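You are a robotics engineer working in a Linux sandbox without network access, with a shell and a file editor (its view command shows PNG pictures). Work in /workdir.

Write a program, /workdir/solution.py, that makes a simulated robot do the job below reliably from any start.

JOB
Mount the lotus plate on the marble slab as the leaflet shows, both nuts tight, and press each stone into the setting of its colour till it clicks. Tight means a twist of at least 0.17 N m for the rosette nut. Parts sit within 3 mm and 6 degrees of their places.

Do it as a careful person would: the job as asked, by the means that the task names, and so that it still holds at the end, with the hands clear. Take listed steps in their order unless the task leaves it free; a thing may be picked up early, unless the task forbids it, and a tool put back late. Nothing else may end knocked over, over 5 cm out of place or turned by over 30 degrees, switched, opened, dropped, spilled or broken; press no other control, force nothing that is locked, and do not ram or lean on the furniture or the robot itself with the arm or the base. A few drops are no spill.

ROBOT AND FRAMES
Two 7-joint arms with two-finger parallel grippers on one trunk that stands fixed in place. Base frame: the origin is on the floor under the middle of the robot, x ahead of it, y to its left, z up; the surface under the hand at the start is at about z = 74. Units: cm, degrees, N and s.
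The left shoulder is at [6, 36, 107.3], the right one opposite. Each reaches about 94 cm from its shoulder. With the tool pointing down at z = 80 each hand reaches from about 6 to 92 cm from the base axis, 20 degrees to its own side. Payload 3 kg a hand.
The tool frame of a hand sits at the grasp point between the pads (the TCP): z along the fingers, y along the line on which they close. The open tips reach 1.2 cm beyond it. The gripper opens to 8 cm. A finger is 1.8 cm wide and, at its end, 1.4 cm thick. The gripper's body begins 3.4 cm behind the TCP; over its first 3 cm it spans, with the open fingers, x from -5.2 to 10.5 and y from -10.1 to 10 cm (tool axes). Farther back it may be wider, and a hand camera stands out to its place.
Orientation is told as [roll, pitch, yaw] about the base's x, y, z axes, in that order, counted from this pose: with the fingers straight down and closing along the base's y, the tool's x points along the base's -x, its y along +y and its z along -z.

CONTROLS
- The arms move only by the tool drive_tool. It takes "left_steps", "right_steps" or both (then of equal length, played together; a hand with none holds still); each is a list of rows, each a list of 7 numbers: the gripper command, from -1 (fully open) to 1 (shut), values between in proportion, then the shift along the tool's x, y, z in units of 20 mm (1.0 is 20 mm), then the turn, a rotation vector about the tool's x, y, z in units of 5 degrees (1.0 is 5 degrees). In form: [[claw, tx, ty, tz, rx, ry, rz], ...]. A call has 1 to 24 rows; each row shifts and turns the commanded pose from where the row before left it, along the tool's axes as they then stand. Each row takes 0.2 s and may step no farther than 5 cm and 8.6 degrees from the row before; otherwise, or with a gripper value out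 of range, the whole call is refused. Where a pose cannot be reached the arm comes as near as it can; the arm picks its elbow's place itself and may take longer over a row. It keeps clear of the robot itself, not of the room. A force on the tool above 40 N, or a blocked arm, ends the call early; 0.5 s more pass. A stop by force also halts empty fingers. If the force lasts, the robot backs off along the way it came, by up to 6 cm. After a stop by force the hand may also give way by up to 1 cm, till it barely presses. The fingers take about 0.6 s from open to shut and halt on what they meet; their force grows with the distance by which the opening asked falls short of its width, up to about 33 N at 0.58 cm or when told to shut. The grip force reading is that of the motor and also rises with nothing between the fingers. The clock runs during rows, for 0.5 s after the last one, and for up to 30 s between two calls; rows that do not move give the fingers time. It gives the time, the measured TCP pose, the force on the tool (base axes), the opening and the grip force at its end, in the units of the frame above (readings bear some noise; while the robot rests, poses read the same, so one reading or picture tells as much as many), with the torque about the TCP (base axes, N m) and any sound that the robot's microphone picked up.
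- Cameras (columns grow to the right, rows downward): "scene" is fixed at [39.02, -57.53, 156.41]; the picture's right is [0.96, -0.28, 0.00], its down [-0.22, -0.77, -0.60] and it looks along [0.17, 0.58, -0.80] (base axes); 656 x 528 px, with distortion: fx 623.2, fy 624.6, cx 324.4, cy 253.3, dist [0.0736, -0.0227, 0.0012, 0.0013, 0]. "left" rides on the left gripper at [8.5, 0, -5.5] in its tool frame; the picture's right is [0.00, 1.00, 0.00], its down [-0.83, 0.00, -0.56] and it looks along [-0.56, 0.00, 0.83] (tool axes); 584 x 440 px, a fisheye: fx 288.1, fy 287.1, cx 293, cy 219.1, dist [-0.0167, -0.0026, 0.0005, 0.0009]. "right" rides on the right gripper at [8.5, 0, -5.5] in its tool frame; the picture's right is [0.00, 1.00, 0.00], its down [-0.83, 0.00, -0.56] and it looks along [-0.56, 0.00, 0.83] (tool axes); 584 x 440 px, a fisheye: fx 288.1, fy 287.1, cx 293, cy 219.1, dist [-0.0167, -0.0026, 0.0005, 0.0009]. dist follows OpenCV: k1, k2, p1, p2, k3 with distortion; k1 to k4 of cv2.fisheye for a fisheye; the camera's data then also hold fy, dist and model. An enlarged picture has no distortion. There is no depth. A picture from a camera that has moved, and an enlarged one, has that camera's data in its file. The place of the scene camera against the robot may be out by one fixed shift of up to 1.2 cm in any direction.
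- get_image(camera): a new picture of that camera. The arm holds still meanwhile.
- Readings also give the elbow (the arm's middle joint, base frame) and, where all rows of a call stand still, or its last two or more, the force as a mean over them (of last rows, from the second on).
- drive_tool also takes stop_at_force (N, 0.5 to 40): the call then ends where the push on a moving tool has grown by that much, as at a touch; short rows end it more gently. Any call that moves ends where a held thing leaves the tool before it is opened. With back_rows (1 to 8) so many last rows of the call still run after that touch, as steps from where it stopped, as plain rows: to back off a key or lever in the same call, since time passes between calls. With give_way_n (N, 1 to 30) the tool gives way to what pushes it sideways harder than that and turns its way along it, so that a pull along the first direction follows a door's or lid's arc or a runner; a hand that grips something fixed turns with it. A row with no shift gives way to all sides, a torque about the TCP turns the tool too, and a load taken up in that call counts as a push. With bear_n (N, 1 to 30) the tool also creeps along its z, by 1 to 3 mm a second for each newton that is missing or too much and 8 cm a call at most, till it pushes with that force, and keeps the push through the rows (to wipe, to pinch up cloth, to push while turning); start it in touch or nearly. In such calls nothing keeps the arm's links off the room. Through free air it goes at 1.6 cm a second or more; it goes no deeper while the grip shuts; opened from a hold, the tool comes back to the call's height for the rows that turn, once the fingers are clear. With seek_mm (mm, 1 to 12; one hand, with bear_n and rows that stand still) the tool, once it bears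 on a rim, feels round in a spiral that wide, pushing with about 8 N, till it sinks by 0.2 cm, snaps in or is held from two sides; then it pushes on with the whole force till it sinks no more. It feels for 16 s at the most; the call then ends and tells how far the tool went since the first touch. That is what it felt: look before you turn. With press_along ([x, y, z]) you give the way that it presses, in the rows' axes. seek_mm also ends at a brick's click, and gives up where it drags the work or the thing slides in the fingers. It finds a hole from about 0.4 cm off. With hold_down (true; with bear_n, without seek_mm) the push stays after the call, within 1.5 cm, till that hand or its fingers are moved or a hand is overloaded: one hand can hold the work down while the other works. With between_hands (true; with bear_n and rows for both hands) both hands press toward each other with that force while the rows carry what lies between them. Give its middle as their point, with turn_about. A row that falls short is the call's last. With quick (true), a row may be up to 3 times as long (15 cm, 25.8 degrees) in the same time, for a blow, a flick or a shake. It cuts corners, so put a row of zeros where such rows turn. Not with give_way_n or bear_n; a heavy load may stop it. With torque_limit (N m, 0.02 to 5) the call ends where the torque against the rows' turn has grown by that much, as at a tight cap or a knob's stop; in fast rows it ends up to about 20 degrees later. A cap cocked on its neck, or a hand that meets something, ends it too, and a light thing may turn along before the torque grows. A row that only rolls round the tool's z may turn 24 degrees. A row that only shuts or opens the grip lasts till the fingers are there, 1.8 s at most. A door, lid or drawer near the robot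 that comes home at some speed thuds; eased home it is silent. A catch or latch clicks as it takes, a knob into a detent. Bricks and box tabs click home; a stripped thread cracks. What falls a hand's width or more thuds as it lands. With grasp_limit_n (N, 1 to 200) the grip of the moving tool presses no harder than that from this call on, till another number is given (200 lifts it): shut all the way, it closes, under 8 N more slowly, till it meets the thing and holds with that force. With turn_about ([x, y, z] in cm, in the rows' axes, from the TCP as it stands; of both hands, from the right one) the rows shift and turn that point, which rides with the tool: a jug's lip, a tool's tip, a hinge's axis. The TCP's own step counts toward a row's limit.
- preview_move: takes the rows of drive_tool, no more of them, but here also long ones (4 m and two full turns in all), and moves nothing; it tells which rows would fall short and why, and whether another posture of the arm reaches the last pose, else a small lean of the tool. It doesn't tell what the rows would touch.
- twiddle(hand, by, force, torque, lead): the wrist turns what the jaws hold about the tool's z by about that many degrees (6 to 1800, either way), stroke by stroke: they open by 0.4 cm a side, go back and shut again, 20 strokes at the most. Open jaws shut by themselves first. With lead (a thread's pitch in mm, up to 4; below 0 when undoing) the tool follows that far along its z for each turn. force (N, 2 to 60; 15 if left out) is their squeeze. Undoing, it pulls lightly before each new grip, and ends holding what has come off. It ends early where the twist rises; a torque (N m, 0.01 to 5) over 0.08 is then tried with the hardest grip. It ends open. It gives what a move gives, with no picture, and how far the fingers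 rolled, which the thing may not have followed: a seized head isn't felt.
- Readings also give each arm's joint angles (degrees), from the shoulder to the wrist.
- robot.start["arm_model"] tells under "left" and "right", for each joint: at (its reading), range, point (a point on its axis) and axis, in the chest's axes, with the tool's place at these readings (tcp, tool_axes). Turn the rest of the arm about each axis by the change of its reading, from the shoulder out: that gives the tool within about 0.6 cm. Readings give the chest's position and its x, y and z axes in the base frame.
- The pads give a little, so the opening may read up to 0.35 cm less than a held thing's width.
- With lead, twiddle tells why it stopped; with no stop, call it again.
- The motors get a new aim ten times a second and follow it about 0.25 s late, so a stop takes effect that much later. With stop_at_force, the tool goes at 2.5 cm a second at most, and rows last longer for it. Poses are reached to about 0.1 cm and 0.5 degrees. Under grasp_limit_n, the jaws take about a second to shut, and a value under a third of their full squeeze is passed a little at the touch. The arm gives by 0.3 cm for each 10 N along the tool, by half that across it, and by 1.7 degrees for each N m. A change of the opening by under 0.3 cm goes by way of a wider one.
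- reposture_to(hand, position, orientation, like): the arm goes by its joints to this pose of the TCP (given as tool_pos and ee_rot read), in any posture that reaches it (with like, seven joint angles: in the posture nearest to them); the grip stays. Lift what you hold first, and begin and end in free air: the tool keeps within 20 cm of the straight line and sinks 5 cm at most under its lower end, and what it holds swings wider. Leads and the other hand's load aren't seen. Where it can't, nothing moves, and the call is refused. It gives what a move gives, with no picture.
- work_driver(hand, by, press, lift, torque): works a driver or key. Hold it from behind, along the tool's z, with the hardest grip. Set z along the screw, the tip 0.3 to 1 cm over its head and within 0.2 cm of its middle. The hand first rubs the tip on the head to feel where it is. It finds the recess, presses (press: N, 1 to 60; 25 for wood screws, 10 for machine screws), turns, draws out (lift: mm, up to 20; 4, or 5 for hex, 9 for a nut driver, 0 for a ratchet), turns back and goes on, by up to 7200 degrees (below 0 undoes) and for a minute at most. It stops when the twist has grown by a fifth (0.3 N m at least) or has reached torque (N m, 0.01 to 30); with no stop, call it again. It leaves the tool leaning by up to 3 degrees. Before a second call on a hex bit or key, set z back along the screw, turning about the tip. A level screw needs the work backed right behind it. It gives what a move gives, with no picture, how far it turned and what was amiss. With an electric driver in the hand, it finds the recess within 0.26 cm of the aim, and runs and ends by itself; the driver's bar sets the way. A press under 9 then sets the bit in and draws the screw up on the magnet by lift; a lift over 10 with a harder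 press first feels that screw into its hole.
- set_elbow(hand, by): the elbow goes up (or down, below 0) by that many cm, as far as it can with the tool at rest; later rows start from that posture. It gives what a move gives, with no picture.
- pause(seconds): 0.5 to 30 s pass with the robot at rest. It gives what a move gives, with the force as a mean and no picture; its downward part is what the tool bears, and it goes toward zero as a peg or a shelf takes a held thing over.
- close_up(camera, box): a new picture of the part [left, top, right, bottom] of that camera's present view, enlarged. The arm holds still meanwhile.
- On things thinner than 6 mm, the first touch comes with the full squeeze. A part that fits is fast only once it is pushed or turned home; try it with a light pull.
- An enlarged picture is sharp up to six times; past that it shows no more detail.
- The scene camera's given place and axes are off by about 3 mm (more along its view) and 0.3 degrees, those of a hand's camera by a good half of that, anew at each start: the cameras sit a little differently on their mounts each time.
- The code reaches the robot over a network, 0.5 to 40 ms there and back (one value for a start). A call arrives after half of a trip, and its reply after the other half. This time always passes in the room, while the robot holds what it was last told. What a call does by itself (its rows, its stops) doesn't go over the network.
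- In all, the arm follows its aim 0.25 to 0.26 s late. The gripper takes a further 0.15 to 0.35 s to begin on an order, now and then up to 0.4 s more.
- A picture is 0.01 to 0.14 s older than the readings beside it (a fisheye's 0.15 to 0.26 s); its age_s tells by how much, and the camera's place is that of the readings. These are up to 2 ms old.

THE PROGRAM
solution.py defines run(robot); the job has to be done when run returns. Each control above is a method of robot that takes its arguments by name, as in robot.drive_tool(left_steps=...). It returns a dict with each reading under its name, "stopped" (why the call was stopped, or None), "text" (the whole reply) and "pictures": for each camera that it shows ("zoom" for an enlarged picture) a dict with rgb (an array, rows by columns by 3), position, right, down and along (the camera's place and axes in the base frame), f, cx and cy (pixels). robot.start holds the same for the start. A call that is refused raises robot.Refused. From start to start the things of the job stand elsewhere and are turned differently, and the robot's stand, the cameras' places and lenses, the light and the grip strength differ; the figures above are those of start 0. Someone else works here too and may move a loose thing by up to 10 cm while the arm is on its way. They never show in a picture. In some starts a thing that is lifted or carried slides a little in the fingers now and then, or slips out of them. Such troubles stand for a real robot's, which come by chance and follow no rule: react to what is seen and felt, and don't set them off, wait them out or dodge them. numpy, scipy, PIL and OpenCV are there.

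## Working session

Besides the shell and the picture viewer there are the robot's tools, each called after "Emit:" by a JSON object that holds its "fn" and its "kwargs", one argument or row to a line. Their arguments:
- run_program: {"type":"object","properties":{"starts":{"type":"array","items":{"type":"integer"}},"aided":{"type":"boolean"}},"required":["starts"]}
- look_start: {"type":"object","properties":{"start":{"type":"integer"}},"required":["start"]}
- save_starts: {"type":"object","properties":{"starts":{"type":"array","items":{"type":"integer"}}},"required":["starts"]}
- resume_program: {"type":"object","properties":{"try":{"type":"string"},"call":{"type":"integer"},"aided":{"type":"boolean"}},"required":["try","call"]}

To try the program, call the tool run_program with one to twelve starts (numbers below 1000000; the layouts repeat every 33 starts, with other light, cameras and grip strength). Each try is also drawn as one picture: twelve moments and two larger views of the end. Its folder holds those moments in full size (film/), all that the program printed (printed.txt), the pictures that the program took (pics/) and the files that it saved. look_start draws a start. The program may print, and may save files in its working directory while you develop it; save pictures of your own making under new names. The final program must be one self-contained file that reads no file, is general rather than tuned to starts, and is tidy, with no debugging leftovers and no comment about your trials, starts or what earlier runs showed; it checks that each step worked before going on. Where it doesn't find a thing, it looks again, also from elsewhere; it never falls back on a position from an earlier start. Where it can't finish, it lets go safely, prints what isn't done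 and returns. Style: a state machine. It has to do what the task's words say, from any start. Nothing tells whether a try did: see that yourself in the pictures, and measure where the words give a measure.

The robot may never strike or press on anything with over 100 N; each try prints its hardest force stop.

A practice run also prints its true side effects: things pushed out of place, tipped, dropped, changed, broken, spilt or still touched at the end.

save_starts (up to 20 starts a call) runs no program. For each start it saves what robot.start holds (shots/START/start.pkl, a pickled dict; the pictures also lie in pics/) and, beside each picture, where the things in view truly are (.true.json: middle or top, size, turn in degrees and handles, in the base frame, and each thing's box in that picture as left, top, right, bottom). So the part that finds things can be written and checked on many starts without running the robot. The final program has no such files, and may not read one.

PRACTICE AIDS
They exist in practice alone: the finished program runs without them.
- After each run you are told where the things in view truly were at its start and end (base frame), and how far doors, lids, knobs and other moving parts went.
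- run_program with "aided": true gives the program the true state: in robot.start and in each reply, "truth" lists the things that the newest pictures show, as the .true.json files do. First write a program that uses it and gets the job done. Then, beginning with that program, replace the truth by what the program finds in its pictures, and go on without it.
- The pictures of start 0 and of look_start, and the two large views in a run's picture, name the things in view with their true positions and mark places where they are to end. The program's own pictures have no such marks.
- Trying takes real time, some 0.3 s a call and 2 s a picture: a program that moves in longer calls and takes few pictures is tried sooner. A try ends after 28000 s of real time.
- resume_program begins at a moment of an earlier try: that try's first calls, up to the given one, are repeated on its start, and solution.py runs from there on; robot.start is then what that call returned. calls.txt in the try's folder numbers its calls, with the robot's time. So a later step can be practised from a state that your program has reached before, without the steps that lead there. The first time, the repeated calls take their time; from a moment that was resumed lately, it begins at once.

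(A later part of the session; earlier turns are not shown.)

```bash
cd /workdir; sed -n 286,362p dev/src/70_job.py; cat dev/src/60_plan.py
```

```text
                if not other.examined:
                    self.examine(other.pose.p)
                    other.examined = True
                    return self.locate_part
                self.part, self.grips = other, self.plan_restaging(other)
                if self.grips:
                    break
        return self.pick

    def pick(self):
        world, part = self.world, self.part
        for grip in self.grips:
            arm, tool = grip.arm, grip.tool
            self.use(arm)
            arm.set_opening(grip.opening)
            if arm.go(tool.shifted(3.5 * arm.upward(tool)), then=[tool]):
                break
            self.shunned.append(tool)
        else:
            raise Setback("no way was found to grip it")
        self.shunned.append(tool)
        if part is None:
            there = fit_edges(plate_edges(), world.plate, [arm.picture(world.plate.p, 7)], 0.15, 100)[1] > 0.3
        else:
            there = presence(part.kind, part.pose, [arm.picture(part.pose.p, 3)]) > 0.45
        if not there:
            raise Setback("it is no longer where it was")
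        arm.settle(tool.shifted(1.8 * arm.upward(tool)), 0.1)
        if arm.slide(tool, 0.4, stop_at_force=4):
            raise Setback("the fingers met something on their way down")
        arm.settle(tool, 0.07)
        body = arm.pose.inverse() @ tool @ grip.hold
        if not arm.shut(grip.width):
            raise Setback(f"the fingers closed to {arm.gap:.1f} cm instead of {grip.width:.1f}")
        self.shunned.pop()
        grip.hold = Pose(body.p * [1, 0, 1], grip.hold.R)
        self.grip = grip
        if part is None:
            arm.load = np.vstack([(grip.hold @ BOSS_MIDDLE.inverse())(solid.outline()) for solid in plate_solids(Pose())[:3]])
            world.plate = None
        else:
            arm.load = grip.hold(part.shape.hull)
            world.parts.remove(part)
        if arm.rise(3.0) or not arm.holds(grip.width):
            raise Setback("it slipped as it was lifted")
        return self.destination

    def bring(self, tools, costs, lift):
        """Carries the load to `lift` over the cheapest of these poses that can be reached; returns its index or None."""
        costs = costs + 0.5 * self.arm.effort(tools)
        for k in np.argsort(costs)[:min(np.isfinite(costs).sum(), 10)]:
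            if self.arm.go(tools[k].shifted(lift), then=[tools[k]]):
                if not self.arm.holds(self.grip.width):
                    raise Setback("it slipped out on the way")
                return k
        return None

    def present_hold(self):
        return Holds(self.grip.hold.flat(), np.array([self.grip.width]), np.zeros(1))

    def measure_hold(self):
        """Measures how far the part has slid down or tipped between the fingers; tells whether that is little."""
        arm, grip, kind = self.arm, self.grip, self.part.kind
        middle = Pose(grip.hold.p)
        views = views_of([arm.picture(arm.pose(middle.p), 2.6)], arm.pose(middle.p))
        tool = arm.pose

        def score(moved):
            strain = np.sum((moved.p - middle.p) ** 2) / 3 + (moved.tilt / 45) ** 2
            return likeness(kind, tool @ moved @ Pose(R=grip.hold.R), views, least=0.0)[0] / SHAPES[kind].section - strain

        moved, best = climb(score, middle, [np.r_[0.2 * arm.upward() @ tool.R, 0, 0, 0], [0, 0, 0, 0, 8, 0]])
        DEBUG('hold', kind, moved.p - middle.p, Rotation.from_matrix(moved.R).as_rotvec(degrees=True)[1], best, score(middle))
        slid = best > score(middle) + 0.3 and (np.linalg.norm(moved.p - middle.p) > 0.3 or moved.tilt > 8)
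        if slid:
            grip.hold = moved @ Pose(R=grip.hold.R)
            arm.load = grip.hold(self.part.shape.hull)


# ---------------------------------------------------------------------------------------------- ways to grip

SPINS = Pose(R=turn(np.arange(0, 360, 10)))
SKEWED_SPINS = Pose(R=turn(np.arange(0, 360, 10)[:, None], 0, (-14, -7, 7, 14))).flat()
SET_DOWN_PITCHES = np.arange(-33, 58, 3)
BOSS = Shape([(0, 1.66, BRASS), (1.6, 1.66, BRASS), (1.6, 0, BRASS)], 1.55)
BOSS_MIDDLE = Pose([0, 0, BOSS.height / 2])
RELEASE = 0.45      # how much the fingers open to let go


@dataclass
class Holds:
    """Ways to have a body between the pads: its poses in the tool's frame, the finger gaps, and how poor each hold is."""
    poses: Pose
    widths: np.ndarray
    costs: np.ndarray

    def __getitem__(self, index):
        return Holds(self.poses[index], self.widths[index], self.costs[index])

    def fingertips(self, shape):
        """How high above the body's bottom the fingers end."""
        return self.poses.inverse()(grid([-PAD_HALF_WIDTH, PAD_HALF_WIDTH], [0], [TIP]))[..., 2].min(-1) + shape.height / 2


def contact(shape, poses):
    """The length of the body's wall that lies well within the pads."""
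    wall = poses(grid([0], [0], np.linspace(0.1, shape.grip_top, 60) - shape.height / 2))
    on_pad = (np.abs(wall[..., 0]) < PAD_HALF_WIDTH - 0.1) & (wall[..., 2] < TIP - 0.08) & (wall[..., 2] > -0.6)
    return on_pad.mean(-1) * (shape.grip_top - 0.1)


@functools.cache
def ways_to_hold(shape):
    """By the wall, at any lean; and by the two ends."""
    lean, aside, depth = grid(range(-180, 180, 6), (-0.8, -0.4, 0, 0.4, 0.8), np.arange(-0.7, 0.75, 0.1)).T
    by_wall = Pose(np.c_[aside, 0 * aside, TIP - depth], hand_turn(0, lean).swapaxes(-1, -2)) \
        @ Pose([0, 0, (shape.height - shape.grip_top - 0.1) / 2])
    length = contact(shape, by_wall)
    by_wall, wall_costs = by_wall[length > 0.25], (0.6 / np.maximum(length, 0.1) + 0.4 * np.abs(aside))[length > 0.25]
    aside, depth = grid((-0.6, -0.3, 0, 0.3, 0.6), (0.15, 0.3, 0.5)).T
    by_ends = Pose(np.c_[aside, 0 * aside, TIP - depth], turn(0, 0, 90))
    by_ends = Pose(np.tile(by_ends.p, (2, 1)), np.vstack([by_ends.R, by_ends.R @ turn(0, 180)]))
    return Holds(Pose(np.vstack([by_wall.p, by_ends.p]), np.vstack([by_wall.R, by_ends.R])),
                 np.r_[np.full(len(wall_costs), 2 * shape.radius + 0.04), np.full(len(by_ends.p), shape.height + 0.04)],
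                 np.r_[wall_costs, np.tile(1.5 + np.abs(aside) - depth, 2)])


def set_down_costs(shape, poses):
    """For each hold and each of the hand's pitches: how far from standing upright the part is left when let go."""
    tools = Pose(R=hand_turn(0, SET_DOWN_PITCHES))
    points, margins = hand_points(2 * shape.radius + 1)
    parts = tools[None] @ poses[:, None]
    clear = (tools(points)[..., 2] - margins).min(-1) - (parts.p[..., 2] - shape.depth(parts.axis))
    tilt = parts.tilt
    last_lying = 102 if shape is SHAPES["nut"] else 112
    outcome = np.select([tilt < 29, (tilt > 68) & (tilt < last_lying), tilt > 140],
                        [(tilt / 18) ** 2, 7 + np.abs(tilt - 90) / 15, 14 + (180 - tilt) / 15], np.inf)
    return np.where(clear > 0.12, outcome + slant_cost(SET_DOWN_PITCHES) / 2 + 0.15 / np.maximum(clear, 0.1), np.inf)


@dataclass
class Grip:
    """A planned pick."""
    cost: float
    arm: Arm
    tool: Pose
    hold: Pose
    width: float
    opening: float


def plan_grips(arms, bodies, holds, skip, shunned, onward=None, spare=0.45):
    """The best picks of a body that may be taken to be at any of these poses.

    `onward` gives the cost of delivering it with an arm and some holds; `shunned` are tool poses that have failed;
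    the fingers open by at least `spare` more than the body's width.
    """
    tools = bodies[None] @ holds.poses.inverse()[:, None]
    slant = 180 - tools.tilt
    bounds = holds.costs + np.where(slant < MAX_SLANT, slant_cost(slant), np.inf).min(1)
    order = np.argsort(bounds)[:np.isfinite(bounds).sum()]
    grips, batch = [], 800 // len(bodies.p)
    for first in range(0, len(order), batch):
        if len(grips) > 400 or (len(grips) > 20 and bounds[order[first]] > min(grip.cost for grip in grips) - 0.8):
            break
        chunk = order[first:first + batch]
        for arm, width in itertools.product(arms, np.unique(holds.widths[chunk])):
            some = chunk[holds.widths[chunk] == width]
            picks = tools[some].flat()
            tight = arm.costs(picks, width + spare, skip=skip) + 1.0
            free = np.flatnonzero(np.isfinite(tight))
            if not len(free):
                continue
            wide = arm.costs(picks[free], width + spare + 0.55, skip=skip)
            used, which = np.unique(some[free // len(bodies.p)], return_inverse=True)
            costs = np.minimum(tight[free], wide) + 0.3 * arm.effort(picks[free]) + holds.costs[used][which]
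            costs += onward(arm, holds[used])[which] if onward else 0
            for failed in shunned:
                alike = np.exp(-(np.linalg.norm(picks[free].R - failed.R, axis=(1, 2)) / 0.7) ** 2)
                costs += 3 * alike * (np.linalg.norm(failed.p - bodies.p[0]) < 3.5)
            grips += [Grip(cost, arm, picks[k], holds.poses[hold], width, width + spare + 0.55 * roomy)
                      for cost, k, hold, roomy in zip(costs, free, used[which], wide < tight[free]) if np.isfinite(cost)]
    unlike = []
    for grip in sorted(grips, key=lambda grip: grip.cost):
        if all(grip.arm is not other.arm or np.linalg.norm(grip.tool.R - other.tool.R) > 0.3 for other in unlike):
            unlike.append(grip)
    return unlike[:10]


def delivery_costs(arm, seats, holds, skip=()):
    """The tool's poses that bring the body to each of the seats with each of the holds, and their costs."""
    tools = seats[None] @ holds.poses.inverse()[:, None]
    return tools, arm.costs(tools.flat(), holds.widths.max() + RELEASE, skip=skip).reshape(tools.p.shape[:-1])
```

```bash
cd /workdir; cat dev/src/00_head.py dev/src/40_world.py; cat dev/src/30_shape.py
```

```text
"""Mount the lotus plate on the marble slab, tighten both nuts and set the ten stones.

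The hand cameras find everything; a model of the work place keeps the hands clear of it;
the class Job at the end is the state machine. Lengths are in cm, angles in degrees.
"""
import functools
import itertools
from dataclasses import dataclass, field

import cv2
import numpy as np
from scipy import ndimage
from scipy.optimize import least_squares, minimize
from scipy.spatial.transform import Rotation

UP = np.array([0.0, 0.0, 1.0])
TABLE_Z = 74.0
BOARD_SIZE = np.array([32.0, 64.0, 1.2])
BOARD_Z = TABLE_Z + BOARD_SIZE[2]
LEAFLET_LEAN = 20.0

# The slab's frame lies in the middle of its top; the label is on the side of -y.
SLAB_SIZE = np.array([22.5, 20.0, 2.2])
LABEL_Y, LABEL_SIZE = -8.35, (7.0, 1.2)
STUD_X, STUD_RADIUS, STUD_HEIGHT = 8.8, 0.3, 1.5

# The plate's frame lies under the middle of its boss; mounted, it is the slab's frame.
EAR_END, EAR_HALF_WIDTH, SHEET, DISC_RADIUS = 10.4, 1.4, 0.3, 6.2
SETTING_FLOOR = 0.4
RING = ("yellow", "blue", "green", "pink", "black", "orange", "white", "purple")
SETTINGS = {name: 4.4 * np.array([np.cos(k * np.pi / 4), np.sin(k * np.pi / 4)]) for k, name in enumerate(RING)}
SETTINGS.update(red=np.array([0.0, 0.0]), teal=np.array([0.0, 7.6]))
STONE_ORDER = ("red", "teal", "black", "white", "yellow", "green", "pink", "orange", "purple", "blue")


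class Setback(Exception):
    """A step did not go as planned; the state machine looks again and retries."""



# ---------------------------------------------------------------------------------------------- the work place

STUDS = (-STUD_X, STUD_X)
LEAFLET_HALF_WIDTH = 22.5
PLATE_PIECES = ("plate", *SETTINGS)


def mouth(name):
    """The inner radius of a setting, and the height of its rim."""
    return (1.345, 1.6) if name == "red" else (0.85, 0.8)


def plate_solids(plate):
    sheets = [post(plate, (0, 0), DISC_RADIUS + 0.1, SETTING_FLOOR, "plate"), post(plate, (0, 7.8), 2.0, SHEET, "plate"),
              Solid(plate @ Pose([0, 0, SHEET / 2]), (EAR_END, EAR_HALF_WIDTH, SHEET / 2), "plate")]
    return sheets + [post(plate, xy, mouth(name)[0] + 0.33, mouth(name)[1], name) for name, xy in SETTINGS.items()]


@dataclass
class World:
    """What is known of the things on the table."""
    board: Pose = None
    leaflet: Pose = None
    slab: Pose = None
    plate: Pose = None
    parts: list = field(default_factory=list)
    nuts: list = field(default_factory=list)        # the studs that bear a nut
    filled: list = field(default_factory=list)      # the settings that hold their stone
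    slab_lost: bool = False                         # whether the slab must be found again

    def seat(self, name):
        """The pose of a stone that is pressed home."""
        return self.plate @ Pose([*SETTINGS[name], SETTING_FLOOR + SHAPES[name].height / 2])

    def nut_seat(self, stud, height=SHEET):
        return self.slab @ Pose([stud, 0, height + SHAPES["nut"].height / 2])

    def furniture(self):
        solids = [Solid(Pose([70, 0, TABLE_Z - 10]), (100, 200, 10), "table")]
        if self.leaflet is None:
            return solids + [Solid(Pose([70, 0, TABLE_Z]), (40, 80, 15), "unseen"),
                             Solid(Pose([84, 0, TABLE_Z], turn(0, LEAFLET_LEAN)) @ Pose([8, 0, 10]), (8, 60, 19.5), "leaflet")]
        return solids + [
            Solid(self.leaflet @ Pose(R=turn(0, LEAFLET_LEAN)) @ Pose([8, 0, 10]), (8, LEAFLET_HALF_WIDTH, 19.5), "leaflet"),
            Solid(self.board @ Pose([0, 0, -BOARD_SIZE[2] / 2]), tuple(BOARD_SIZE / 2), "board"),
            *[Solid(self.board @ Pose([x, y, -BOARD_SIZE[2]]), (length, 20, height), "laundry")
              for x, y, length, height in ((6.5, 52.6, 23.5, 6.5), (6.5, 55.0, 23.5, 15.0), (3.0, -53.6, 20.5, 4.5))]]

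    def solids(self):
        solids = self.furniture()
        if self.slab is not None:
            solids.append(Solid(self.slab @ Pose([0, 0, -SLAB_SIZE[2] / 2]), tuple(SLAB_SIZE / 2), "slab"))
            solids += [post(self.slab, (stud, 0), STUD_RADIUS + 0.1, STUD_HEIGHT, stud) for stud in STUDS]
        if self.plate is not None:
            solids += plate_solids(self.plate)
        bodies = [("nut", self.nut_seat(stud), stud) for stud in self.nuts] + [(name, self.seat(name), name) for name in self.filled]
        for kind, pose, owner in bodies + [(part.kind, part.pose, part) for part in self.parts]:
            solids += SHAPES[kind].solids(pose, owner)
        return solids

    def distance(self, points, skip=(), far=1.6):
        """The distance of each point from the nearest thing, up to `far`; things owned by `skip` don't count."""
        flat = points.reshape(-1, 3)
        nearest = np.full(len(flat), far)
        low, high = flat.min(0, initial=np.inf) - far, flat.max(0, initial=-np.inf) + far
        for solid in self.solids():
            corners = solid.outline()
            least, most = corners.min(0), corners.max(0)
            if solid.owner not in skip and (most > low).all() and (least < high).all():
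                close = np.flatnonzero(flat[:, 2] < most[2] + far)
                close = close[(np.abs(flat[close, :2] - (least + most)[:2] / 2) < (most - least)[:2] / 2 + far).all(1)]
                nearest[close] = np.minimum(nearest[close], solid.distance(flat[close]))
        return nearest.reshape(points.shape[:-1])

    def floor(self, points):
        """The height of the table, board or slab under each point."""
        height = np.where((np.abs(self.board.local(points))[..., :2] < BOARD_SIZE[:2] / 2).all(-1), BOARD_Z, TABLE_Z)
        over = self.slab.local(points)
        return np.where((np.abs(over)[..., :2] < SLAB_SIZE[:2] / 2).all(-1), points[..., 2] - over[..., 2], height)

    def resting_place(self, picture, pixel):
        """Where a small thing seen at the pixel would lie, or None if none can lie there."""
        for level in (self.slab.p[2], BOARD_Z, TABLE_Z):
            spot = picture.spot(level + 0.9, pixel)
            if self.floor(spot) > level - 1.1:
                clear = all(solid.distance(spot) > 0.2 for solid in self.furniture() if solid.owner in ("leaflet", "laundry"))
                return spot if clear and 30 < spot[0] < self.leaflet.p[0] + 8 and abs(spot[1]) < 60 else None

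    def decoys(self):
        """The hulls of fixed things that are pale like the white stone, and of those with the colours of the parts."""
        sheet = self.leaflet @ Pose(R=turn(0, LEAFLET_LEAN))
        pale = [sheet(grid([0], [y, y + 7.5], [-0.4, 9])) for y in np.arange(-LEAFLET_HALF_WIDTH, 20, 7.5)]
        pale.append(Solid(self.slab @ Pose([0, 0, -SLAB_SIZE[2] / 2]), tuple(SLAB_SIZE / 2 + 0.2)).outline())
        coloured = [Solid(self.slab @ Pose([0, LABEL_Y, 0]), (LABEL_SIZE[0] / 2 + 0.25, LABEL_SIZE[1] / 2 + 0.25, 0)).outline()]
        coloured += [self.nut_seat(stud)(1.15 * SHAPES["nut"].hull) for stud in self.nuts]
        coloured += [self.seat(name)(1.15 * SHAPES[name].hull) for name in self.filled]
        if self.plate is not None:
            disc, tip, ears, *settings = [solid.outline() for solid in plate_solids(self.plate)]
            pale += [hull + 0.25 * unit(hull - hull.mean(0)) for hull in (disc, ears)]
            coloured += [tip, *settings]
        return pale, coloured


# ---------------------------------------------------------------------------------------------- nuts and stones

BRASS, GEM, FLUTES, HOLE = range(4)


class Shape:
    """A body of revolution about z, its origin halfway up; the profile lists (height, radius, surface up to there)."""

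    def __init__(self, profile, grip_top):
        self.profile = profile
        self.height, self.radius = np.array([row[:2] for row in profile]).max(0)
        self.section = np.pi * self.radius ** 2
        self.grip_top = grip_top        # the wall that can be gripped ends at this height
        self.rough, self.fine = self.samples(0.36 * self.radius), self.samples(0.11 * self.radius)
        self.hull = np.array([[*xy, h - self.height / 2] for h, r, _ in profile for xy in circle((0, 0), r, 12)[0]])

    def samples(self, spacing):
        """Points on the surface, their normals scaled by their area, and what surface each is."""
        points, patches, surfaces = [], [], []
        for (h0, r0, _), (h1, r1, surface) in zip([(0, 0, None)] + self.profile, self.profile):
            rings = int(np.hypot(h1 - h0, r1 - r0) / spacing) + 1
            for share in (np.arange(rings) + 0.5) / rings:
                h, r = h0 + share * (h1 - h0), r0 + share * (r1 - r0)
                count = max(int(2 * np.pi * r / spacing / 1.3), 5)
                xy, out = circle((0, 0), r, count)
                points.append(np.c_[xy, np.full(count, h - self.height / 2)])
                patches.append(np.c_[out * (h1 - h0), np.full(count, r0 - r1)] * 2 * np.pi * r / rings / count)
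                surfaces += [surface] * count
        return np.vstack(points), np.vstack(patches), np.array(surfaces)

    def solids(self, pose, owner):
        """The wall and the crown."""
        foot = pose @ Pose([0, 0, -self.height / 2])
        return [post(foot, (0, 0), self.radius + 0.03, self.grip_top + 0.15, owner), post(foot, (0, 0), 0.75 * self.radius, self.height, owner)]

    def depth(self, axis):
        """How far the body reaches below its origin when its axis points that way."""
        rise = np.asarray(axis)[..., 2:]
        h, r = np.array([row[:2] for row in self.profile]).T
        return (r * np.sqrt(np.maximum(1 - rise ** 2, 0)) - (h - self.height / 2) * rise).max(-1)


def stone_shape(radius, band, ring, height):
    return Shape([(0, radius - 0.1, BRASS), (0.1, radius, BRASS), (band, radius, BRASS), (ring, radius, GEM),
                  (ring + 0.06, 0.965 * radius, BRASS), (height, 0.63 * radius, GEM), (height, 0, GEM)], ring)


SHAPES = dict.fromkeys(STONE_ORDER, stone_shape(0.77, 0.76, 1.23, 1.67))
SHAPES["red"] = stone_shape(1.265, 1.5, 1.975, 2.66)
SHAPES["nut"] = Shape([(0, 0.42, HOLE), (0, 1.16, BRASS), (0.07, 1.225, FLUTES), (1.17, 1.225, FLUTES),
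                       (1.31, 1.02, FLUTES), (1.8, 0.15, FLUTES), (1.8, 0, FLUTES)], 1.17)
POSTURES = np.vstack([turn(np.arange(0, 360, step), tilt) for tilt, step in
                      ((0, 360), (30, 45), (60, 30), (90, 20), (120, 30), (150, 45), (180, 360))])


def likeness(kind, poses, views, rough=False, least=-np.inf):
    """How well a part at each of the poses explains the views: its area in them, weighted by the odds of its colours."""
    shape = SHAPES[kind]
    points, patches, surfaces = shape.rough if rough else shape.fine
    placed, total = poses(points), 0
    for view, distance in views:
        sight = poses.inverse()(view.camera.p[None]) - points
        area = np.maximum((sight * patches).sum(-1), 0) * distance ** 2 / np.linalg.norm(sight, axis=-1) ** 3
        blur = max(round((0.1 if rough else 0.035) * shape.radius * view.picture.focal[0] / distance), 1)
        pixels = view.picture.pixels(placed, view.camera).reshape(-1, len(points), 2)
        layers = np.moveaxis(view.picture.sample(view.layer(kind, blur), pixels), -1, 0)
        odds = np.where(surfaces == GEM, layers[1], layers[0])
        if kind == "nut" and view.size > 35:
            meridians = unit(np.cross(patches, np.cross(UP, points)))
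            u, v = np.moveaxis(unit(view.picture.pixels(poses(points + 0.05 * meridians), view.camera) - pixels), -1, 0)
            fluted = layers[2] * (v * v - u * u) - layers[3] * 2 * u * v
            odds = odds + 2 * np.choose(surfaces, [0.6 - 2 * layers[1], 0, fluted, 3 * layers[1] - 2])
        total = total + (np.maximum(odds, least) * view.picture.shows(pixels, 0) * area).sum(-1)
    return total / len(views)


def views_of(pictures, place):
    """Clues to a known part and the distances to it; white counts for little, as much of the background is pale."""
    views = [(Clues(picture), np.linalg.norm(picture.camera.p - place)) for picture in pictures]
    for view, _ in views:
        np.minimum(view.odds["white"], 0.4, out=view.odds["white"])
    return views


def presence(kind, pose, pictures):
    """How much speaks for a part at this pose, though some of it may be hidden: 2 to 3 in plain sight."""
    return likeness(kind, pose, views_of(pictures, pose.p), least=0.0)[0] / SHAPES[kind].section


def climb(score, pose, steps):
    """The pose near this one with the best score; each row of `steps` is a first nudge to try."""
    steps = np.array(steps, float)
    simplex = np.vstack([np.zeros(len(steps)), np.eye(len(steps))])
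    best = minimize(lambda x: -score(pose.nudged(x @ steps)), simplex[0], method="Nelder-Mead",
                    options=dict(initial_simplex=simplex, xatol=0.03, fatol=1e-3, maxfev=300))
    return pose.nudged(best.x @ steps), -best.fun


FREE_STEPS = np.diag([0.2, 0.2, 0.2, 12, 12, 0])[:5]


def fit_part(kind, spot, views, floor, rough):
    """The pose and likeness of a part of this kind that rests on `floor` near the spot."""
    shape = SHAPES[kind]
    places = spot + grid(*[np.linspace(-0.8, 0.8, 5) * shape.radius] * 2, [0])
    places[:, 2] = floor(places)
    poses = Pose((places[:, None] + shape.depth(POSTURES[..., 2])[:, None] * UP).reshape(-1, 3), np.tile(POSTURES, (len(places), 1, 1)))
    scores = likeness(kind, poses, views, rough=True)
    if scores.max() < 0:
        return poses[0], 0.0

    def score(pose, rough=rough):
        afloat = pose.p[2] - shape.depth(pose.axis) - floor(pose.p)
        return likeness(kind, pose, views, rough)[0] - (30 if rough else 1) * np.log1p(afloat ** 2)

    starts = []
    while len(starts) < (1 if rough else 3):
        pose = poses[scores.argmax()]
        scores[angle_between(poses.axis, pose.axis) < 50] = -np.inf
        starts.append(climb(lambda pose: score(pose, True), pose, FREE_STEPS)[0])
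    pose = max(starts, key=score)
    return (pose, score(pose)) if rough else climb(score, pose, 0.5 * FREE_STEPS)


def steadied(kind, pose, views, floor):
    """A part found close to a posture in which it rests on level ground is measured anew in just that posture."""
    shape = SHAPES[kind]
    for axis in (UP, -UP, unit(pose.axis * [1, 1, 0])):
        level = floor(pose.p + grid([-0.5, 0, 0.5], [-0.5, 0, 0.5], [0])).max() + shape.depth(axis)
        if angle_between(pose.axis, axis) < (13 if axis[2] else 7) and abs(pose.p[2] - level) < 0.25:
            pose = Pose([*pose.p[:2], level], swing(pose.axis, axis) @ pose.R)
            steps = np.c_[0.1 * pose.R[:2], np.zeros((2, 3))]
            steps = steps if axis[2] else np.vstack([steps, np.r_[0, 0, 0, 4 * pose.R[2]]])
            return climb(lambda pose: likeness(kind, pose, views)[0], pose, steps)[0]
    return pose


@dataclass(eq=False)
class Part:
    """A loose nut or stone."""
    kind: str
    pose: Pose
    clarity: float          # how well it fits the pictures, about 2.5 for a plain case
    lead: float             # by how much its colour fits better than the next
    examined: bool = False  # whether it was measured from close by

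    @property
    def shape(self):
        return SHAPES[self.kind]


def identify(spot, clues, floor, rough):
    """The part that lies near the spot, if any does."""
    views = [(view, np.linalg.norm(view.camera.p - spot)) for view in clues if view.picture.shows(view.picture.pixels(spot), 6)]
    if not views:
        return None
    cloud = (spot + grid(*[np.linspace(-1, 1, 9)] * 3) * [1.1, 1.1, 0.6])[:, None]
    amount = {name: np.mean([np.maximum(view.picture.sample(view.odds[name], view.picture.pixels(cloud)), 0) for view, _ in views])
              for name in SURFACES}
    kinds = sorted(STONE_ORDER, key=amount.get)[-2:] + ["nut"] * bool(amount["brass"] > 0.8)
    kind, (pose, score) = max(((kind, fit_part(kind, spot, views, floor, rough)) for kind in kinds), key=lambda fit: fit[1][1])
    clarity = score / SHAPES[kind].section
    if clarity < (0.45 if rough else 0.9):
        return None
    pose = pose if rough else steadied(kind, pose, views, floor)
    rivals = sorted((likeness(name, pose, views)[0], name) for name in SHAPES if SHAPES[name] is SHAPES[kind])
    return Part(rivals[-1][1], pose, clarity, rivals[-1][0] - rivals[-2][0] if len(rivals) > 1 else 9.0)


def find_parts(pictures, world, near=None):
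    """The loose parts in the pictures: roughly all of them, or exactly those `near` a place."""
    clues = [Clues(picture, *world.decoys()) for picture in pictures]
    parts, tried = [], []
    for view in clues + clues:
        strength = cv2.GaussianBlur(np.maximum(np.max(list(view.odds.values()), axis=0), 0), (0, 0), 0.4 * view.size)
        tops = (strength > 0.7) & (strength > cv2.dilate(strength, np.ones((int(view.size),) * 2, np.uint8)) - 0.01)
        peaks = cv2.connectedComponentsWithStats(np.uint8(tops))[3][1:]
        for peak in sorted(peaks, key=lambda peak: -strength[int(peak[1]), int(peak[0])]):
            spot = world.resting_place(view.picture, peak)
            if spot is None or (near is not None and np.linalg.norm((spot - near)[:2]) > 4.5) \
                    or any(np.linalg.norm(spot - place) < 0.6 for place in tried) \
                    or any(np.linalg.norm(spot - part.pose.p) < part.shape.radius + 0.3 for part in parts):
                continue
            tried.append(spot)
            part = identify(spot, clues, world.floor, near is None)
            if part is not None and all(np.linalg.norm(part.pose.p - other.pose.p) > 1.2 for other in parts):
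                parts.append(part)
                for other in clues:
                    other.mute([part.pose(1.08 * part.shape.hull)])
    return parts
```

```bash
cd /workdir; sed -n 258,296p dev/src/70_job.py; cat dev/exp_nut.py; ls runs | tail -30
```

```text
    def fit_for_seat(self, holds):
        """Which of these holds leave the lower end of the part free to enter its seat."""
        kind = self.todo[0]
        tips = holds.fingertips(SHAPES[kind])
        if kind == "nut":
            return (tips > 0.15) & (holds.poses.tilt > 174) & (np.abs(holds.poses.p[:, 0]) < 0.35)
        return (tips > mouth(kind)[1] - SETTING_FLOOR + 0.1) & (holds.poses.tilt > 125)

    def plan_restaging(self, part, skewed=False):
        holds = ways_to_hold(part.shape)
        holds = Holds(holds.poses, holds.widths, holds.costs + set_down_costs(part.shape, holds.poses).min(1))
        body = Pose(part.pose.p, turn(np.degrees(np.arctan2(part.pose.axis[1], part.pose.axis[0])), part.pose.tilt))
        return plan_grips(self.arms.values(), body @ (SKEWED_SPINS if skewed else SPINS), holds, [part], self.shunned,
                          spare=0.75 if skewed else 0.45)

    def plan_pick(self):
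        """Straight to the seat if that can be; else the part, or one that is in the way, is first stood on a free spot."""
        part = self.part
        self.grips, self.destination = [], self.start_nut if part.kind == "nut" else self.press_stone
        if part.pose.tilt < 2:
            holds, seats = ways_to_hold(part.shape), self.seats()
            self.grips = plan_grips(self.arms.values(), part.pose @ SPINS, holds[self.fit_for_seat(holds)], [part], self.shunned,
                                    lambda arm, some: delivery_costs(arm, seats, some)[1].min(1))
        if not self.grips or (self.grips[0].cost > 7 and not self.restagings):
            self.grips, self.destination = self.plan_restaging(part) or self.plan_restaging(part, skewed=True), self.set_down
        if not self.grips:
            near = [other for other in self.world.parts if other is not part and np.linalg.norm(other.pose.p - part.pose.p) < 6]
            for other in sorted(near, key=lambda other: np.linalg.norm(other.pose.p - part.pose.p)):
                if not other.examined:
                    self.examine(other.pose.p)
                    other.examined = True
                    return self.locate_part
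                self.part, self.grips = other, self.plan_restaging(other)
                if self.grips:
                    break
        return self.pick

    def pick(self):
        world, part = self.world, self.part

np.set_printoptions(suppress=True, linewidth=200)
def run(robot):
    w=World(); a=Arm(robot,'left',w); a.opening=3.3
    def nut():
        r=robot.close_up(camera='left',box=[240,260,340,360])
        return [(t['centre'],t['yaw']) for t in r['truth'] if 'nut' in t['name'] and t['centre'][2]>78][0]
    def ready(force,z=0.8,off=0):
        a.set_opening(3.3); a.roll(angles_of('left',a.pose)[1]-60 or .01)
        a.settle(Pose([*nut()[0][:2],77.4+z+TIP],a.pose.R).nudged([off,0,0,0,0,0])); a.shut(2.45,force)
    def samples(n,off):
        m=[]
        for _ in range(n):
            a.reply=robot.pause(seconds=0.5); P=a.pose
            m.append(-(a.reading('moment')+np.cross(P.R[:,0]*off/100,a.reading('ft_force')))@P.axis)
        return np.array(m)
    for z,off in((0.8,-0.5),(0.8,0.5),(0.8,0),(0.8,-0.3),(0.8,0.3),(0.8,-0.6),(0.8,0.6),(0.55,-0.5),(1.1,-0.5)):
        ready(200,z,off); o=[]; F=[]
        for i in range(15):
            a.play([[1,0,0,0,0,0,.6]],turn_about=[-off,0,0])
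            m=samples(4,off); o.append(f"{m.mean()*100:.0f}/{(a.gap-2.4)*100:.0f}"); F.append(np.linalg.norm(a.reading('ft_force')))
        print(z,off,nut()[1],round(np.mean(F),1),'|',*o)
    a.set_opening(3.3); a.rise(3)
015_start71
015_start72
015_start73
015_start76
015_start77
015_start82
015_start87
015_start89
015_start97
015_start98
016_start12
017_start12
018_start12
019_start12
020_start12
021_start103
021_start104
021_start105
021_start107
021_start108
021_start110
021_start111
021_start115
021_start123
021_start125
021_start130
021_start99
022_start108
023_start108
024_start108
```

```bash
cd /workdir; grep -n "pop" runs/021_*/log.txt | head; for s in 110; do grep -v "^    pic\|step" runs/021_start$s/log.txt | cut -c1-210 | head -150; done
```

```text
runs/021_start130/log.txt:272:    heard pop
> survey ['plate'] l t=0 cpu=1
    parts [('nut', 52.0, 27.0, 153), ('nut', 57.0, 8.0, 145), ('yellow', 56.0, -2.0, 22), ('red', 62.0, -17.0, 18), ('pink', 78.0, -16.0, 9), ('orange', 72.0, -24.0, 0), ('blue', 71.0, -17.0, 0), ('white', 85.0
> measure_slab ['plate'] r t=32 cpu=24
    slab [71.05  0.06 77.4 ] -90.07 0.0 [array([ 0.05,  0.09,  0.29, -0.01,  0.07,  0.01]), array([-0.12,  0.25,  0.27, -0.14, -0.1 ,  0.19])]
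> locate_plate ['plate'] l t=103 cpu=28
    plan None mount_plate left 3.0 [-100.    0.    0.] [0.   0.   1.54] 1.1 None
> pick ['plate'] l t=110 cpu=30
> mount_plate ['plate'] l t=126 cpu=30
    plate in hand [-0.04 -0.06 -0.02] [-0.34  0.19 -0.15] 0.75
    plate down 0.01 [ 0.4  0.3 -2. ]
> locate_plate ['plate'] l t=140 cpu=30
> locate_part ['nut'] l t=148 cpu=31
> plan_pick ['nut'] l t=157 cpu=34
    plan ('nut', [51.77, 27.31, 74.9], 0) start_nut left 2.1 [10.  0.  0.] [0.   0.   0.86] 1.0 [('rosette nut', [51.8, 27.3, 74.9], 0)]
> pick ['nut'] l t=157 cpu=34
> start_nut ['nut'] l t=171 cpu=35
    hold nut [ 0.    0.   -0.01] 3.66 3.26 3.24
    stopped stopped in row 7 (left hand): the force on the tool changed by as much as was asked; the commanded pose now li
    nut touch [0.05 0.01 0.2 ] [-0.4 -0.3 -0.7] 216
    stopped stopped in row 3 (left hand): it sank and bears again, or is held from two sides; the commanded pose is now th
    nut seek [0.23 0.06 0.55] [0.4 0.5 0.7] stopped in row 3 (left hand): it sank and bears again, or is held from two sides; the commanded pose is now the measured one
> run_down ['nut'] l t=195 cpu=35
    stroke 216 432 False [-0.01  0.   -0.03] [-4.4 -1.4  0.7] 2.45
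    stroke 216 648 False [ 0.   -0.03  0.01] [-4.5 -0.6 -0.7] 2.46
    stroke 216 865 False [ 0.   -0.01 -0.01] [-8.7 -1.7  0.6] 2.46
    stroke 217 1081 False [-0.02 -0.02  0.01] [-3.9 -1.   1.5] 2.43
    stroke 216 1297 False [ 0.03 -0.02 -0.01] [-2.8 -2.1  0. ] 2.44
    stroke 216 1514 False [-0.01  0.04  0.02] [-5.9  2.  -0.2] 2.44
    stroke 216 1730 False [ 0.1   0.1  -0.05] [-1.9 -0.2 -0.5] 2.43
    stroke 216 1946 False [-0.01  0.   -0.03] [-1.3 -3.7 -1.1] 2.47
    stroke 217 2163 False [ 0.03 -0.03  0.03] [-0.1 -3.1 -0.6] 2.44
    stroke 60 2223 True [-0.06 -0.01  0.06] [ 1.2  1.7 -0.2] 2.44
> tighten ['nut'] l t=294 cpu=35
    twists [0.22] 2.39 2.45 37.4
    nut seat [-0.06  0.02 -0.03]
> locate_part ['nut'] l t=380 cpu=36
> plan_pick ['nut'] l t=386 cpu=39
    plan ('nut', [57.41, 8.19, 76.1], 0) start_nut right 2.3 [-0.  0. -0.] [0.   0.   0.86] 1.0 [('rosette nut', [57.4, 8.2, 76.1], 0)]
> pick ['nut'] l t=386 cpu=40
pick: it is no longer where it was
> recover ['nut'] r t=400 cpu=40
> locate_part ['nut'] r t=400 cpu=40
> locate_part ['nut'] l t=410 cpu=41
> search ['nut'] l t=410 cpu=41
> locate_part ['nut'] l t=417 cpu=44
> plan_pick ['nut'] l t=425 cpu=49
    plan ('nut', [58.89, 14.0, 76.1], 0) start_nut right 2.3 [-0.  0.  0.] [0.   0.   0.86] 1.0 [('rosette nut', [58.9, 14.0, 76.1], 0)]
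> pick ['nut'] l t=425 cpu=50
> start_nut ['nut'] r t=449 cpu=50
    hold nut [-0.   -0.   -0.06] -1.4 3.28 3.26
    stopped stopped in row 8 (right hand): the force on the tool changed by as much as was asked; the commanded pose now l
    nut touch [-0.03 -0.03  0.53] [0.  1.  0.1] 216
> run_down ['nut'] r t=467 cpu=51
    stroke 216 432 False [-0.02  0.01 -0.02] [0.9 3.6 0. ] 2.46
    stroke 216 649 False [-0.02  0.    0.04] [-3.2  0.3 -0.1] 2.46
    stroke 217 865 False [ 0.07 -0.01  0.  ] [-4.7 -2.  -0.5] 2.43
    stroke 217 1082 False [-0.05 -0.01  0.01] [-3.4  0.4  0.7] 2.42
    stroke 216 1298 False [-0.04  0.06 -0.04] [ 5.8  3.1 -0.9] 2.44
    stroke 217 1515 False [ 0.03 -0.07  0.  ] [-2.9 -0.4 -0.6] 2.44
    stroke 217 1732 False [ 0.03 -0.02  0.04] [-4.   1.7  0.1] 2.44
    stroke 216 1948 False [ 0.06  0.   -0.04] [-4.   1.9 -0.1] 2.41
    stroke 216 2164 False [-0.02 -0.01 -0.05] [-1.9 -2.7 -0.4] 2.43
    stroke 22 2224 True [-0.05  0.01 -0.02] [ 0.8 -1.5  0.1] 2.5
> tighten ['nut'] r t=570 cpu=51
    twists [0.17, 0.29, 0.17, 0.19, 0.15] 2.42 2.5 37.8
    nut seat [-0.13 -0.1  -0.01]
> locate_part ['red'] r t=666 cpu=52
> plan_pick ['red'] r t=670 cpu=53
    plan ('red', [61.97, -17.48, 76.53], 0) press_stone right 2.6 [110.  -0.   0.] [0.   0.   1.43] 1.0 [('red stone', [62.0, -17.5, 76.5], 0)]
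> pick ['red'] r t=670 cpu=55
pick: it slipped as it was lifted
> recover ['red'] r t=683 cpu=55
> locate_part ['red'] r t=684 cpu=55
> search ['red'] r t=684 cpu=55
> locate_part ['red'] r t=692 cpu=60
> plan_pick ['red'] r t=703 cpu=61
    plan ('red', [61.94, -17.61, 76.53], 0) press_stone right 2.6 [100.   0.  -0.] [0.   0.   1.43] 1.0 [('red stone', [62.0, -17.7, 76.5], 0)]
> pick ['red'] r t=703 cpu=62
> press_stone ['red'] r t=716 cpu=62
    hold red [0.   0.   0.01] 0.38 3.19 3.19
    plate [-0.   -0.04 -0.  ]
    heard snap
    stopped stopped in row 14 (right hand): the force on the tool changed by as much as was asked; the commanded pose now 
    push red [-0.01 -0.01 -0.  ] [ 4.1 -0.3 -2.2] ['snap']
> locate_part ['teal'] r t=731 cpu=62
> plan_pick ['teal'] r t=737 cpu=66
    plan ('teal', [52.51, -5.91, 74.83], 180) set_down right 12.1 [ 65. -30.   0.] [0.08 0.   1.27] 1.0 [('teal stone', [52.0, -7.7, 74.8], 0), ('black stone', [52.5, -6.0, 74.8], 180)]
> pick ['teal'] r t=737 cpu=66
> set_down ['teal'] r t=753 cpu=67
    hold teal [-0.02 -0.   -0.04] -2.58 1.68 1.67
> locate_part ['teal'] r t=762 cpu=67
> plan_pick ['teal'] r t=769 cpu=68
    plan ('teal', [51.97, -7.6, 74.83], 0) press_stone right 4.0 [ 60. -12.   0.] [0.36 0.   1.05] 1.0 [('teal stone', [52.0, -7.7, 74.8], 0)]
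> pick ['teal'] r t=769 cpu=69
> press_stone ['teal'] r t=782 cpu=69
    hold teal [ 0.01 -0.    0.04] 2.64 2.94 2.93
    plate [-0.09  0.06  0.  ]
    stopped stopped in row 6 (right hand): the force on the tool changed by as much as was asked; the commanded pose now l
    push teal [-0.1  -0.05 -0.22] [-0.8 -0.5  0.1] []
    heard snap
    stopped stopped in row 3 (right hand): it sank and bears again, or is held from two sides; the commanded pose is now t
    seek teal [-0.03 -0.09  0.02] [-0.3  0.2  0.8] ['snap'] stopped in row 3 (right hand): it sank and bears again, or is held from two sides; the commanded pose is now the measured one
> locate_part ['black'] r t=799 cpu=70
> locate_part ['black'] r t=811 cpu=74
> search ['black'] r t=811 cpu=74
> locate_part ['black'] r t=852 cpu=86
> search ['black'] r t=852 cpu=86
> locate_part ['black'] r t=898 cpu=103
> locate_part ['black'] r t=919 cpu=105
> locate_part ['black'] r t=926 cpu=107
> locate_part ['black'] r t=932 cpu=109
> locate_part ['black'] r t=941 cpu=110
> locate_part ['black'] r t=948 cpu=112
> locate_part ['black'] r t=954 cpu=114
> search ['black'] r t=954 cpu=114
> locate_part ['black'] r t=991 cpu=129
> locate_part ['black'] r t=1012 cpu=135
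> search ['black'] r t=1012 cpu=135
> locate_part ['black'] r t=1053 cpu=149
locate_part: there is no free view of the place
> recover ['black'] l t=1075 cpu=150
> locate_part ['black'] l t=1075 cpu=150
locate_part: there is no free view of the place
> recover ['black'] l t=1078 cpu=151
> locate_part ['black'] l t=1078 cpu=151
locate_part: there is no free view of the place
> recover ['black'] l t=1081 cpu=152
> locate_part ['black'] l t=1081 cpu=152
locate_part: there is no free view of the place
> recover ['black'] l t=1084 cpu=153
> locate_part ['black'] l t=1084 cpu=153
locate_part: there is no free view of the place
> recover ['black'] l t=1086 cpu=154
> locate_part ['black'] l t=1086 cpu=154
locate_part: there is no free view of the place
> recover ['black'] l t=1089 cpu=155
> locate_part ['black'] l t=1089 cpu=155
locate_part: there is no free view of the place
> recover ['black'] l t=1092 cpu=156
> locate_part ['black'] l t=1092 cpu=156
locate_part: there is no free view of the place
> recover ['black'] l t=1095 cpu=157
> locate_part ['black'] l t=1095 cpu=157
locate_part: there is no free view of the place
> recover ['black'] l t=1098 cpu=158
> give_up ['black'] l t=1098 cpu=158
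> locate_part ['white'] l t=1098 cpu=158
> plan_pick ['white'] r t=1110 cpu=163
    plan ('white', [84.99, -28.47, 76.04], 0) press_stone right 3.7 [171.   6.   0.] [0.02 0.   1.15] 1.0 [('white stone', [85.0, -28.5, 76.0], 0)]
> pick ['white'] r t=1110 cpu=164
```

```bash
cd /workdir; ls runs/021_start110 | head -20; ls runs/021_start110/pics | wc -l; grep -n "" runs/021_start110/log.txt | sed -n 1,3p | cut -c1-900; awk '/locate_part \[.teal/,/give_up/' runs/021_start110/log.txt | cut -c1-150 | tr '\n' ';' | cut -c1-4500; echo; cat dev/rp.py; cat dev/mont.py
```

```text
calls.txt
film
film.png
log.txt
pics
printed.txt
solution.py
296
1:> survey ['plate'] l t=0 cpu=1
2:    pic 0
3:    pic 1
> locate_part ['teal'] r t=731 cpu=62;    pic 51;    pic 52;> plan_pick ['teal'] r t=737 cpu=66;    plan ('teal', [52.51, -5.91, 74.83], 180) set_down right 12.1 [ 65. -30.   0.] [0.08 0.   1.27] 1.0 [('teal stone', [52.0, -7.7, 74.8], 0), ('blac;> pick ['teal'] r t=737 cpu=66;    pic 53;> set_down ['teal'] r t=753 cpu=67;    pic 54;    hold teal [-0.02 -0.   -0.04] -2.58 1.68 1.67;> locate_part ['teal'] r t=762 cpu=67;    pic 55;    pic 56;> plan_pick ['teal'] r t=769 cpu=68;    plan ('teal', [51.97, -7.6, 74.83], 0) press_stone right 4.0 [ 60. -12.   0.] [0.36 0.   1.05] 1.0 [('teal stone', [52.0, -7.7, 74.8], 0)];> pick ['teal'] r t=769 cpu=69;    pic 57;> press_stone ['teal'] r t=782 cpu=69;    pic 58;    hold teal [ 0.01 -0.    0.04] 2.64 2.94 2.93;    pic 59;    plate [-0.09  0.06  0.  ];    stopped stopped in row 6 (right hand): the force on the tool changed by as much as was asked; the commanded pose now l;    push teal [-0.1  -0.05 -0.22] [-0.8 -0.5  0.1] [];    heard snap;    stopped stopped in row 3 (right hand): it sank and bears again, or is held from two sides; the commanded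 pose is now t;    seek teal [-0.03 -0.09  0.02] [-0.3  0.2  0.8] ['snap'] stopped in row 3 (right hand): it sank and bears again, or is held from two sides; the com;> locate_part ['black'] r t=799 cpu=70;    pic 60;    pic 61;> locate_part ['black'] r t=811 cpu=74;> search ['black'] r t=811 cpu=74;    pic 62;    pic 63;    pic 64;    pic 65;    pic 66;    pic 67;> locate_part ['black'] r t=852 cpu=86;> search ['black'] r t=852 cpu=86;    pic 68;    pic 69;    pic 70;    pic 71;    pic 72;    pic 73;> locate_part ['black'] r t=898 cpu=103;    pic 74;    pic 75;> locate_part ['black'] r t=919 cpu=105;    pic 76;    pic 77;> locate_part ['black'] r t=926 cpu=107;    pic 78;    pic 79;> locate_part ['black'] r t=932 cpu=109;    pic 80;    pic 81;> locate_part ['black'] r t=941 cpu=110;    pic 82;    pic 83;> locate_part ['black'] r t=948 cpu=112;    pic 84;    pic 85;> locate_part ['black'] r t=954 cpu=114;> search ['black'] r t=954 cpu=114;    pic 86;    pic 87;    pic 88;    pic 89;    pic 90;    pic 91;> locate_part ['black'] r t=991 cpu=129;    pic 92;    pic 93;> locate_part ['black'] r t=1012 cpu=135;> search ['black'] r t=1012 cpu=135;    pic 94;    pic 95;    pic 96;    pic 97;    pic 98;    pic 99;> locate_part ['black'] r t=1053 cpu=149;    pic 100;locate_part: there is no free view of the place;> recover ['black'] l t=1075 cpu=150;> locate_part ['black'] l t=1075 cpu=150;    pic 101;locate_part: there is no free view of the place;> recover ['black'] l t=1078 cpu=151;> locate_part ['black'] l t=1078 cpu=151;    pic 102;locate_part: there is no free view of the place;> recover ['black'] l t=1081 cpu=152;> locate_part ['black'] l t=1081 cpu=152;    pic 103;locate_part: there is no free view of the place;> recover ['black'] l t=1084 cpu=153;> locate_part ['black'] l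 t=1084 cpu=153;    pic 104;locate_part: there is no free view of the place;> recover ['black'] l t=1086 cpu=154;> locate_part ['black'] l t=1086 cpu=154;    pic 105;locate_part: there is no free view of the place;> recover ['black'] l t=1089 cpu=155;> locate_part ['black'] l t=1089 cpu=155;    pic 106;locate_part: there is no free view of the place;> recover ['black'] l t=1092 cpu=156;> locate_part ['black'] l t=1092 cpu=156;    pic 107;locate_part: there is no free view of the place;> recover ['black'] l t=1095 cpu=157;> locate_part ['black'] l t=1095 cpu=157;    pic 108;locate_part: there is no free view of the place;> recover ['black'] l t=1098 cpu=158;> give_up ['black'] l t=1098 cpu=158;

from dat import *
import json,re
class Run:
    def __init__(s,d):
        s.d=d if d.startswith('/') else '/workdir/runs/'+d
        calls=[(int(a[0]),float(a[1])) for a in map(str.split,open(s.d+'/calls.txt')) if a[3]=='close_up']
        files=sorted(glob.glob(s.d+'/pics/*_zoom.png'),key=lambda f:int(f.split('/')[-1].split('_')[0]))
        s.files={c:f for (c,t),f in zip(calls,files)}; s.time=dict(calls)
    def data(s,c):
        f=s.files[c]; j=json.load(open(f[:-3]+'json')); j['rgb']=cv2.imread(f)[:,:,::-1].copy(); return j
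    def between(s,a,b): return [c for c,t in s.time.items() if a<=t<=b]
import sys,cv2,numpy as np
def mont(files,cols,out,scale=1.0,labels=None):
    ims=[cv2.imread(f) if isinstance(f,str) else f for f in files]
    h=max(i.shape[0] for i in ims); w=max(i.shape[1] for i in ims)
    rows=(len(ims)+cols-1)//cols
    M=np.zeros((rows*h,cols*w,3),np.uint8)
    for k,i in enumerate(ims):
        r,c=divmod(k,cols); M[r*h:r*h+i.shape[0],c*w:c*w+i.shape[1]]=i
        if labels: cv2.putText(M,str(labels[k]),(c*w+4,r*h+20),0,0.7,(0,255,255),2)
    if scale!=1: M=cv2.resize(M,None,fx=scale,fy=scale,interpolation=cv2.INTER_AREA if scale<1 else cv2.INTER_CUBIC)
    cv2.imwrite(out,M)
if __name__=='__main__':
    mont(sys.argv[4:],int(sys.argv[2]),sys.argv[1],float(sys.argv[3]))
```

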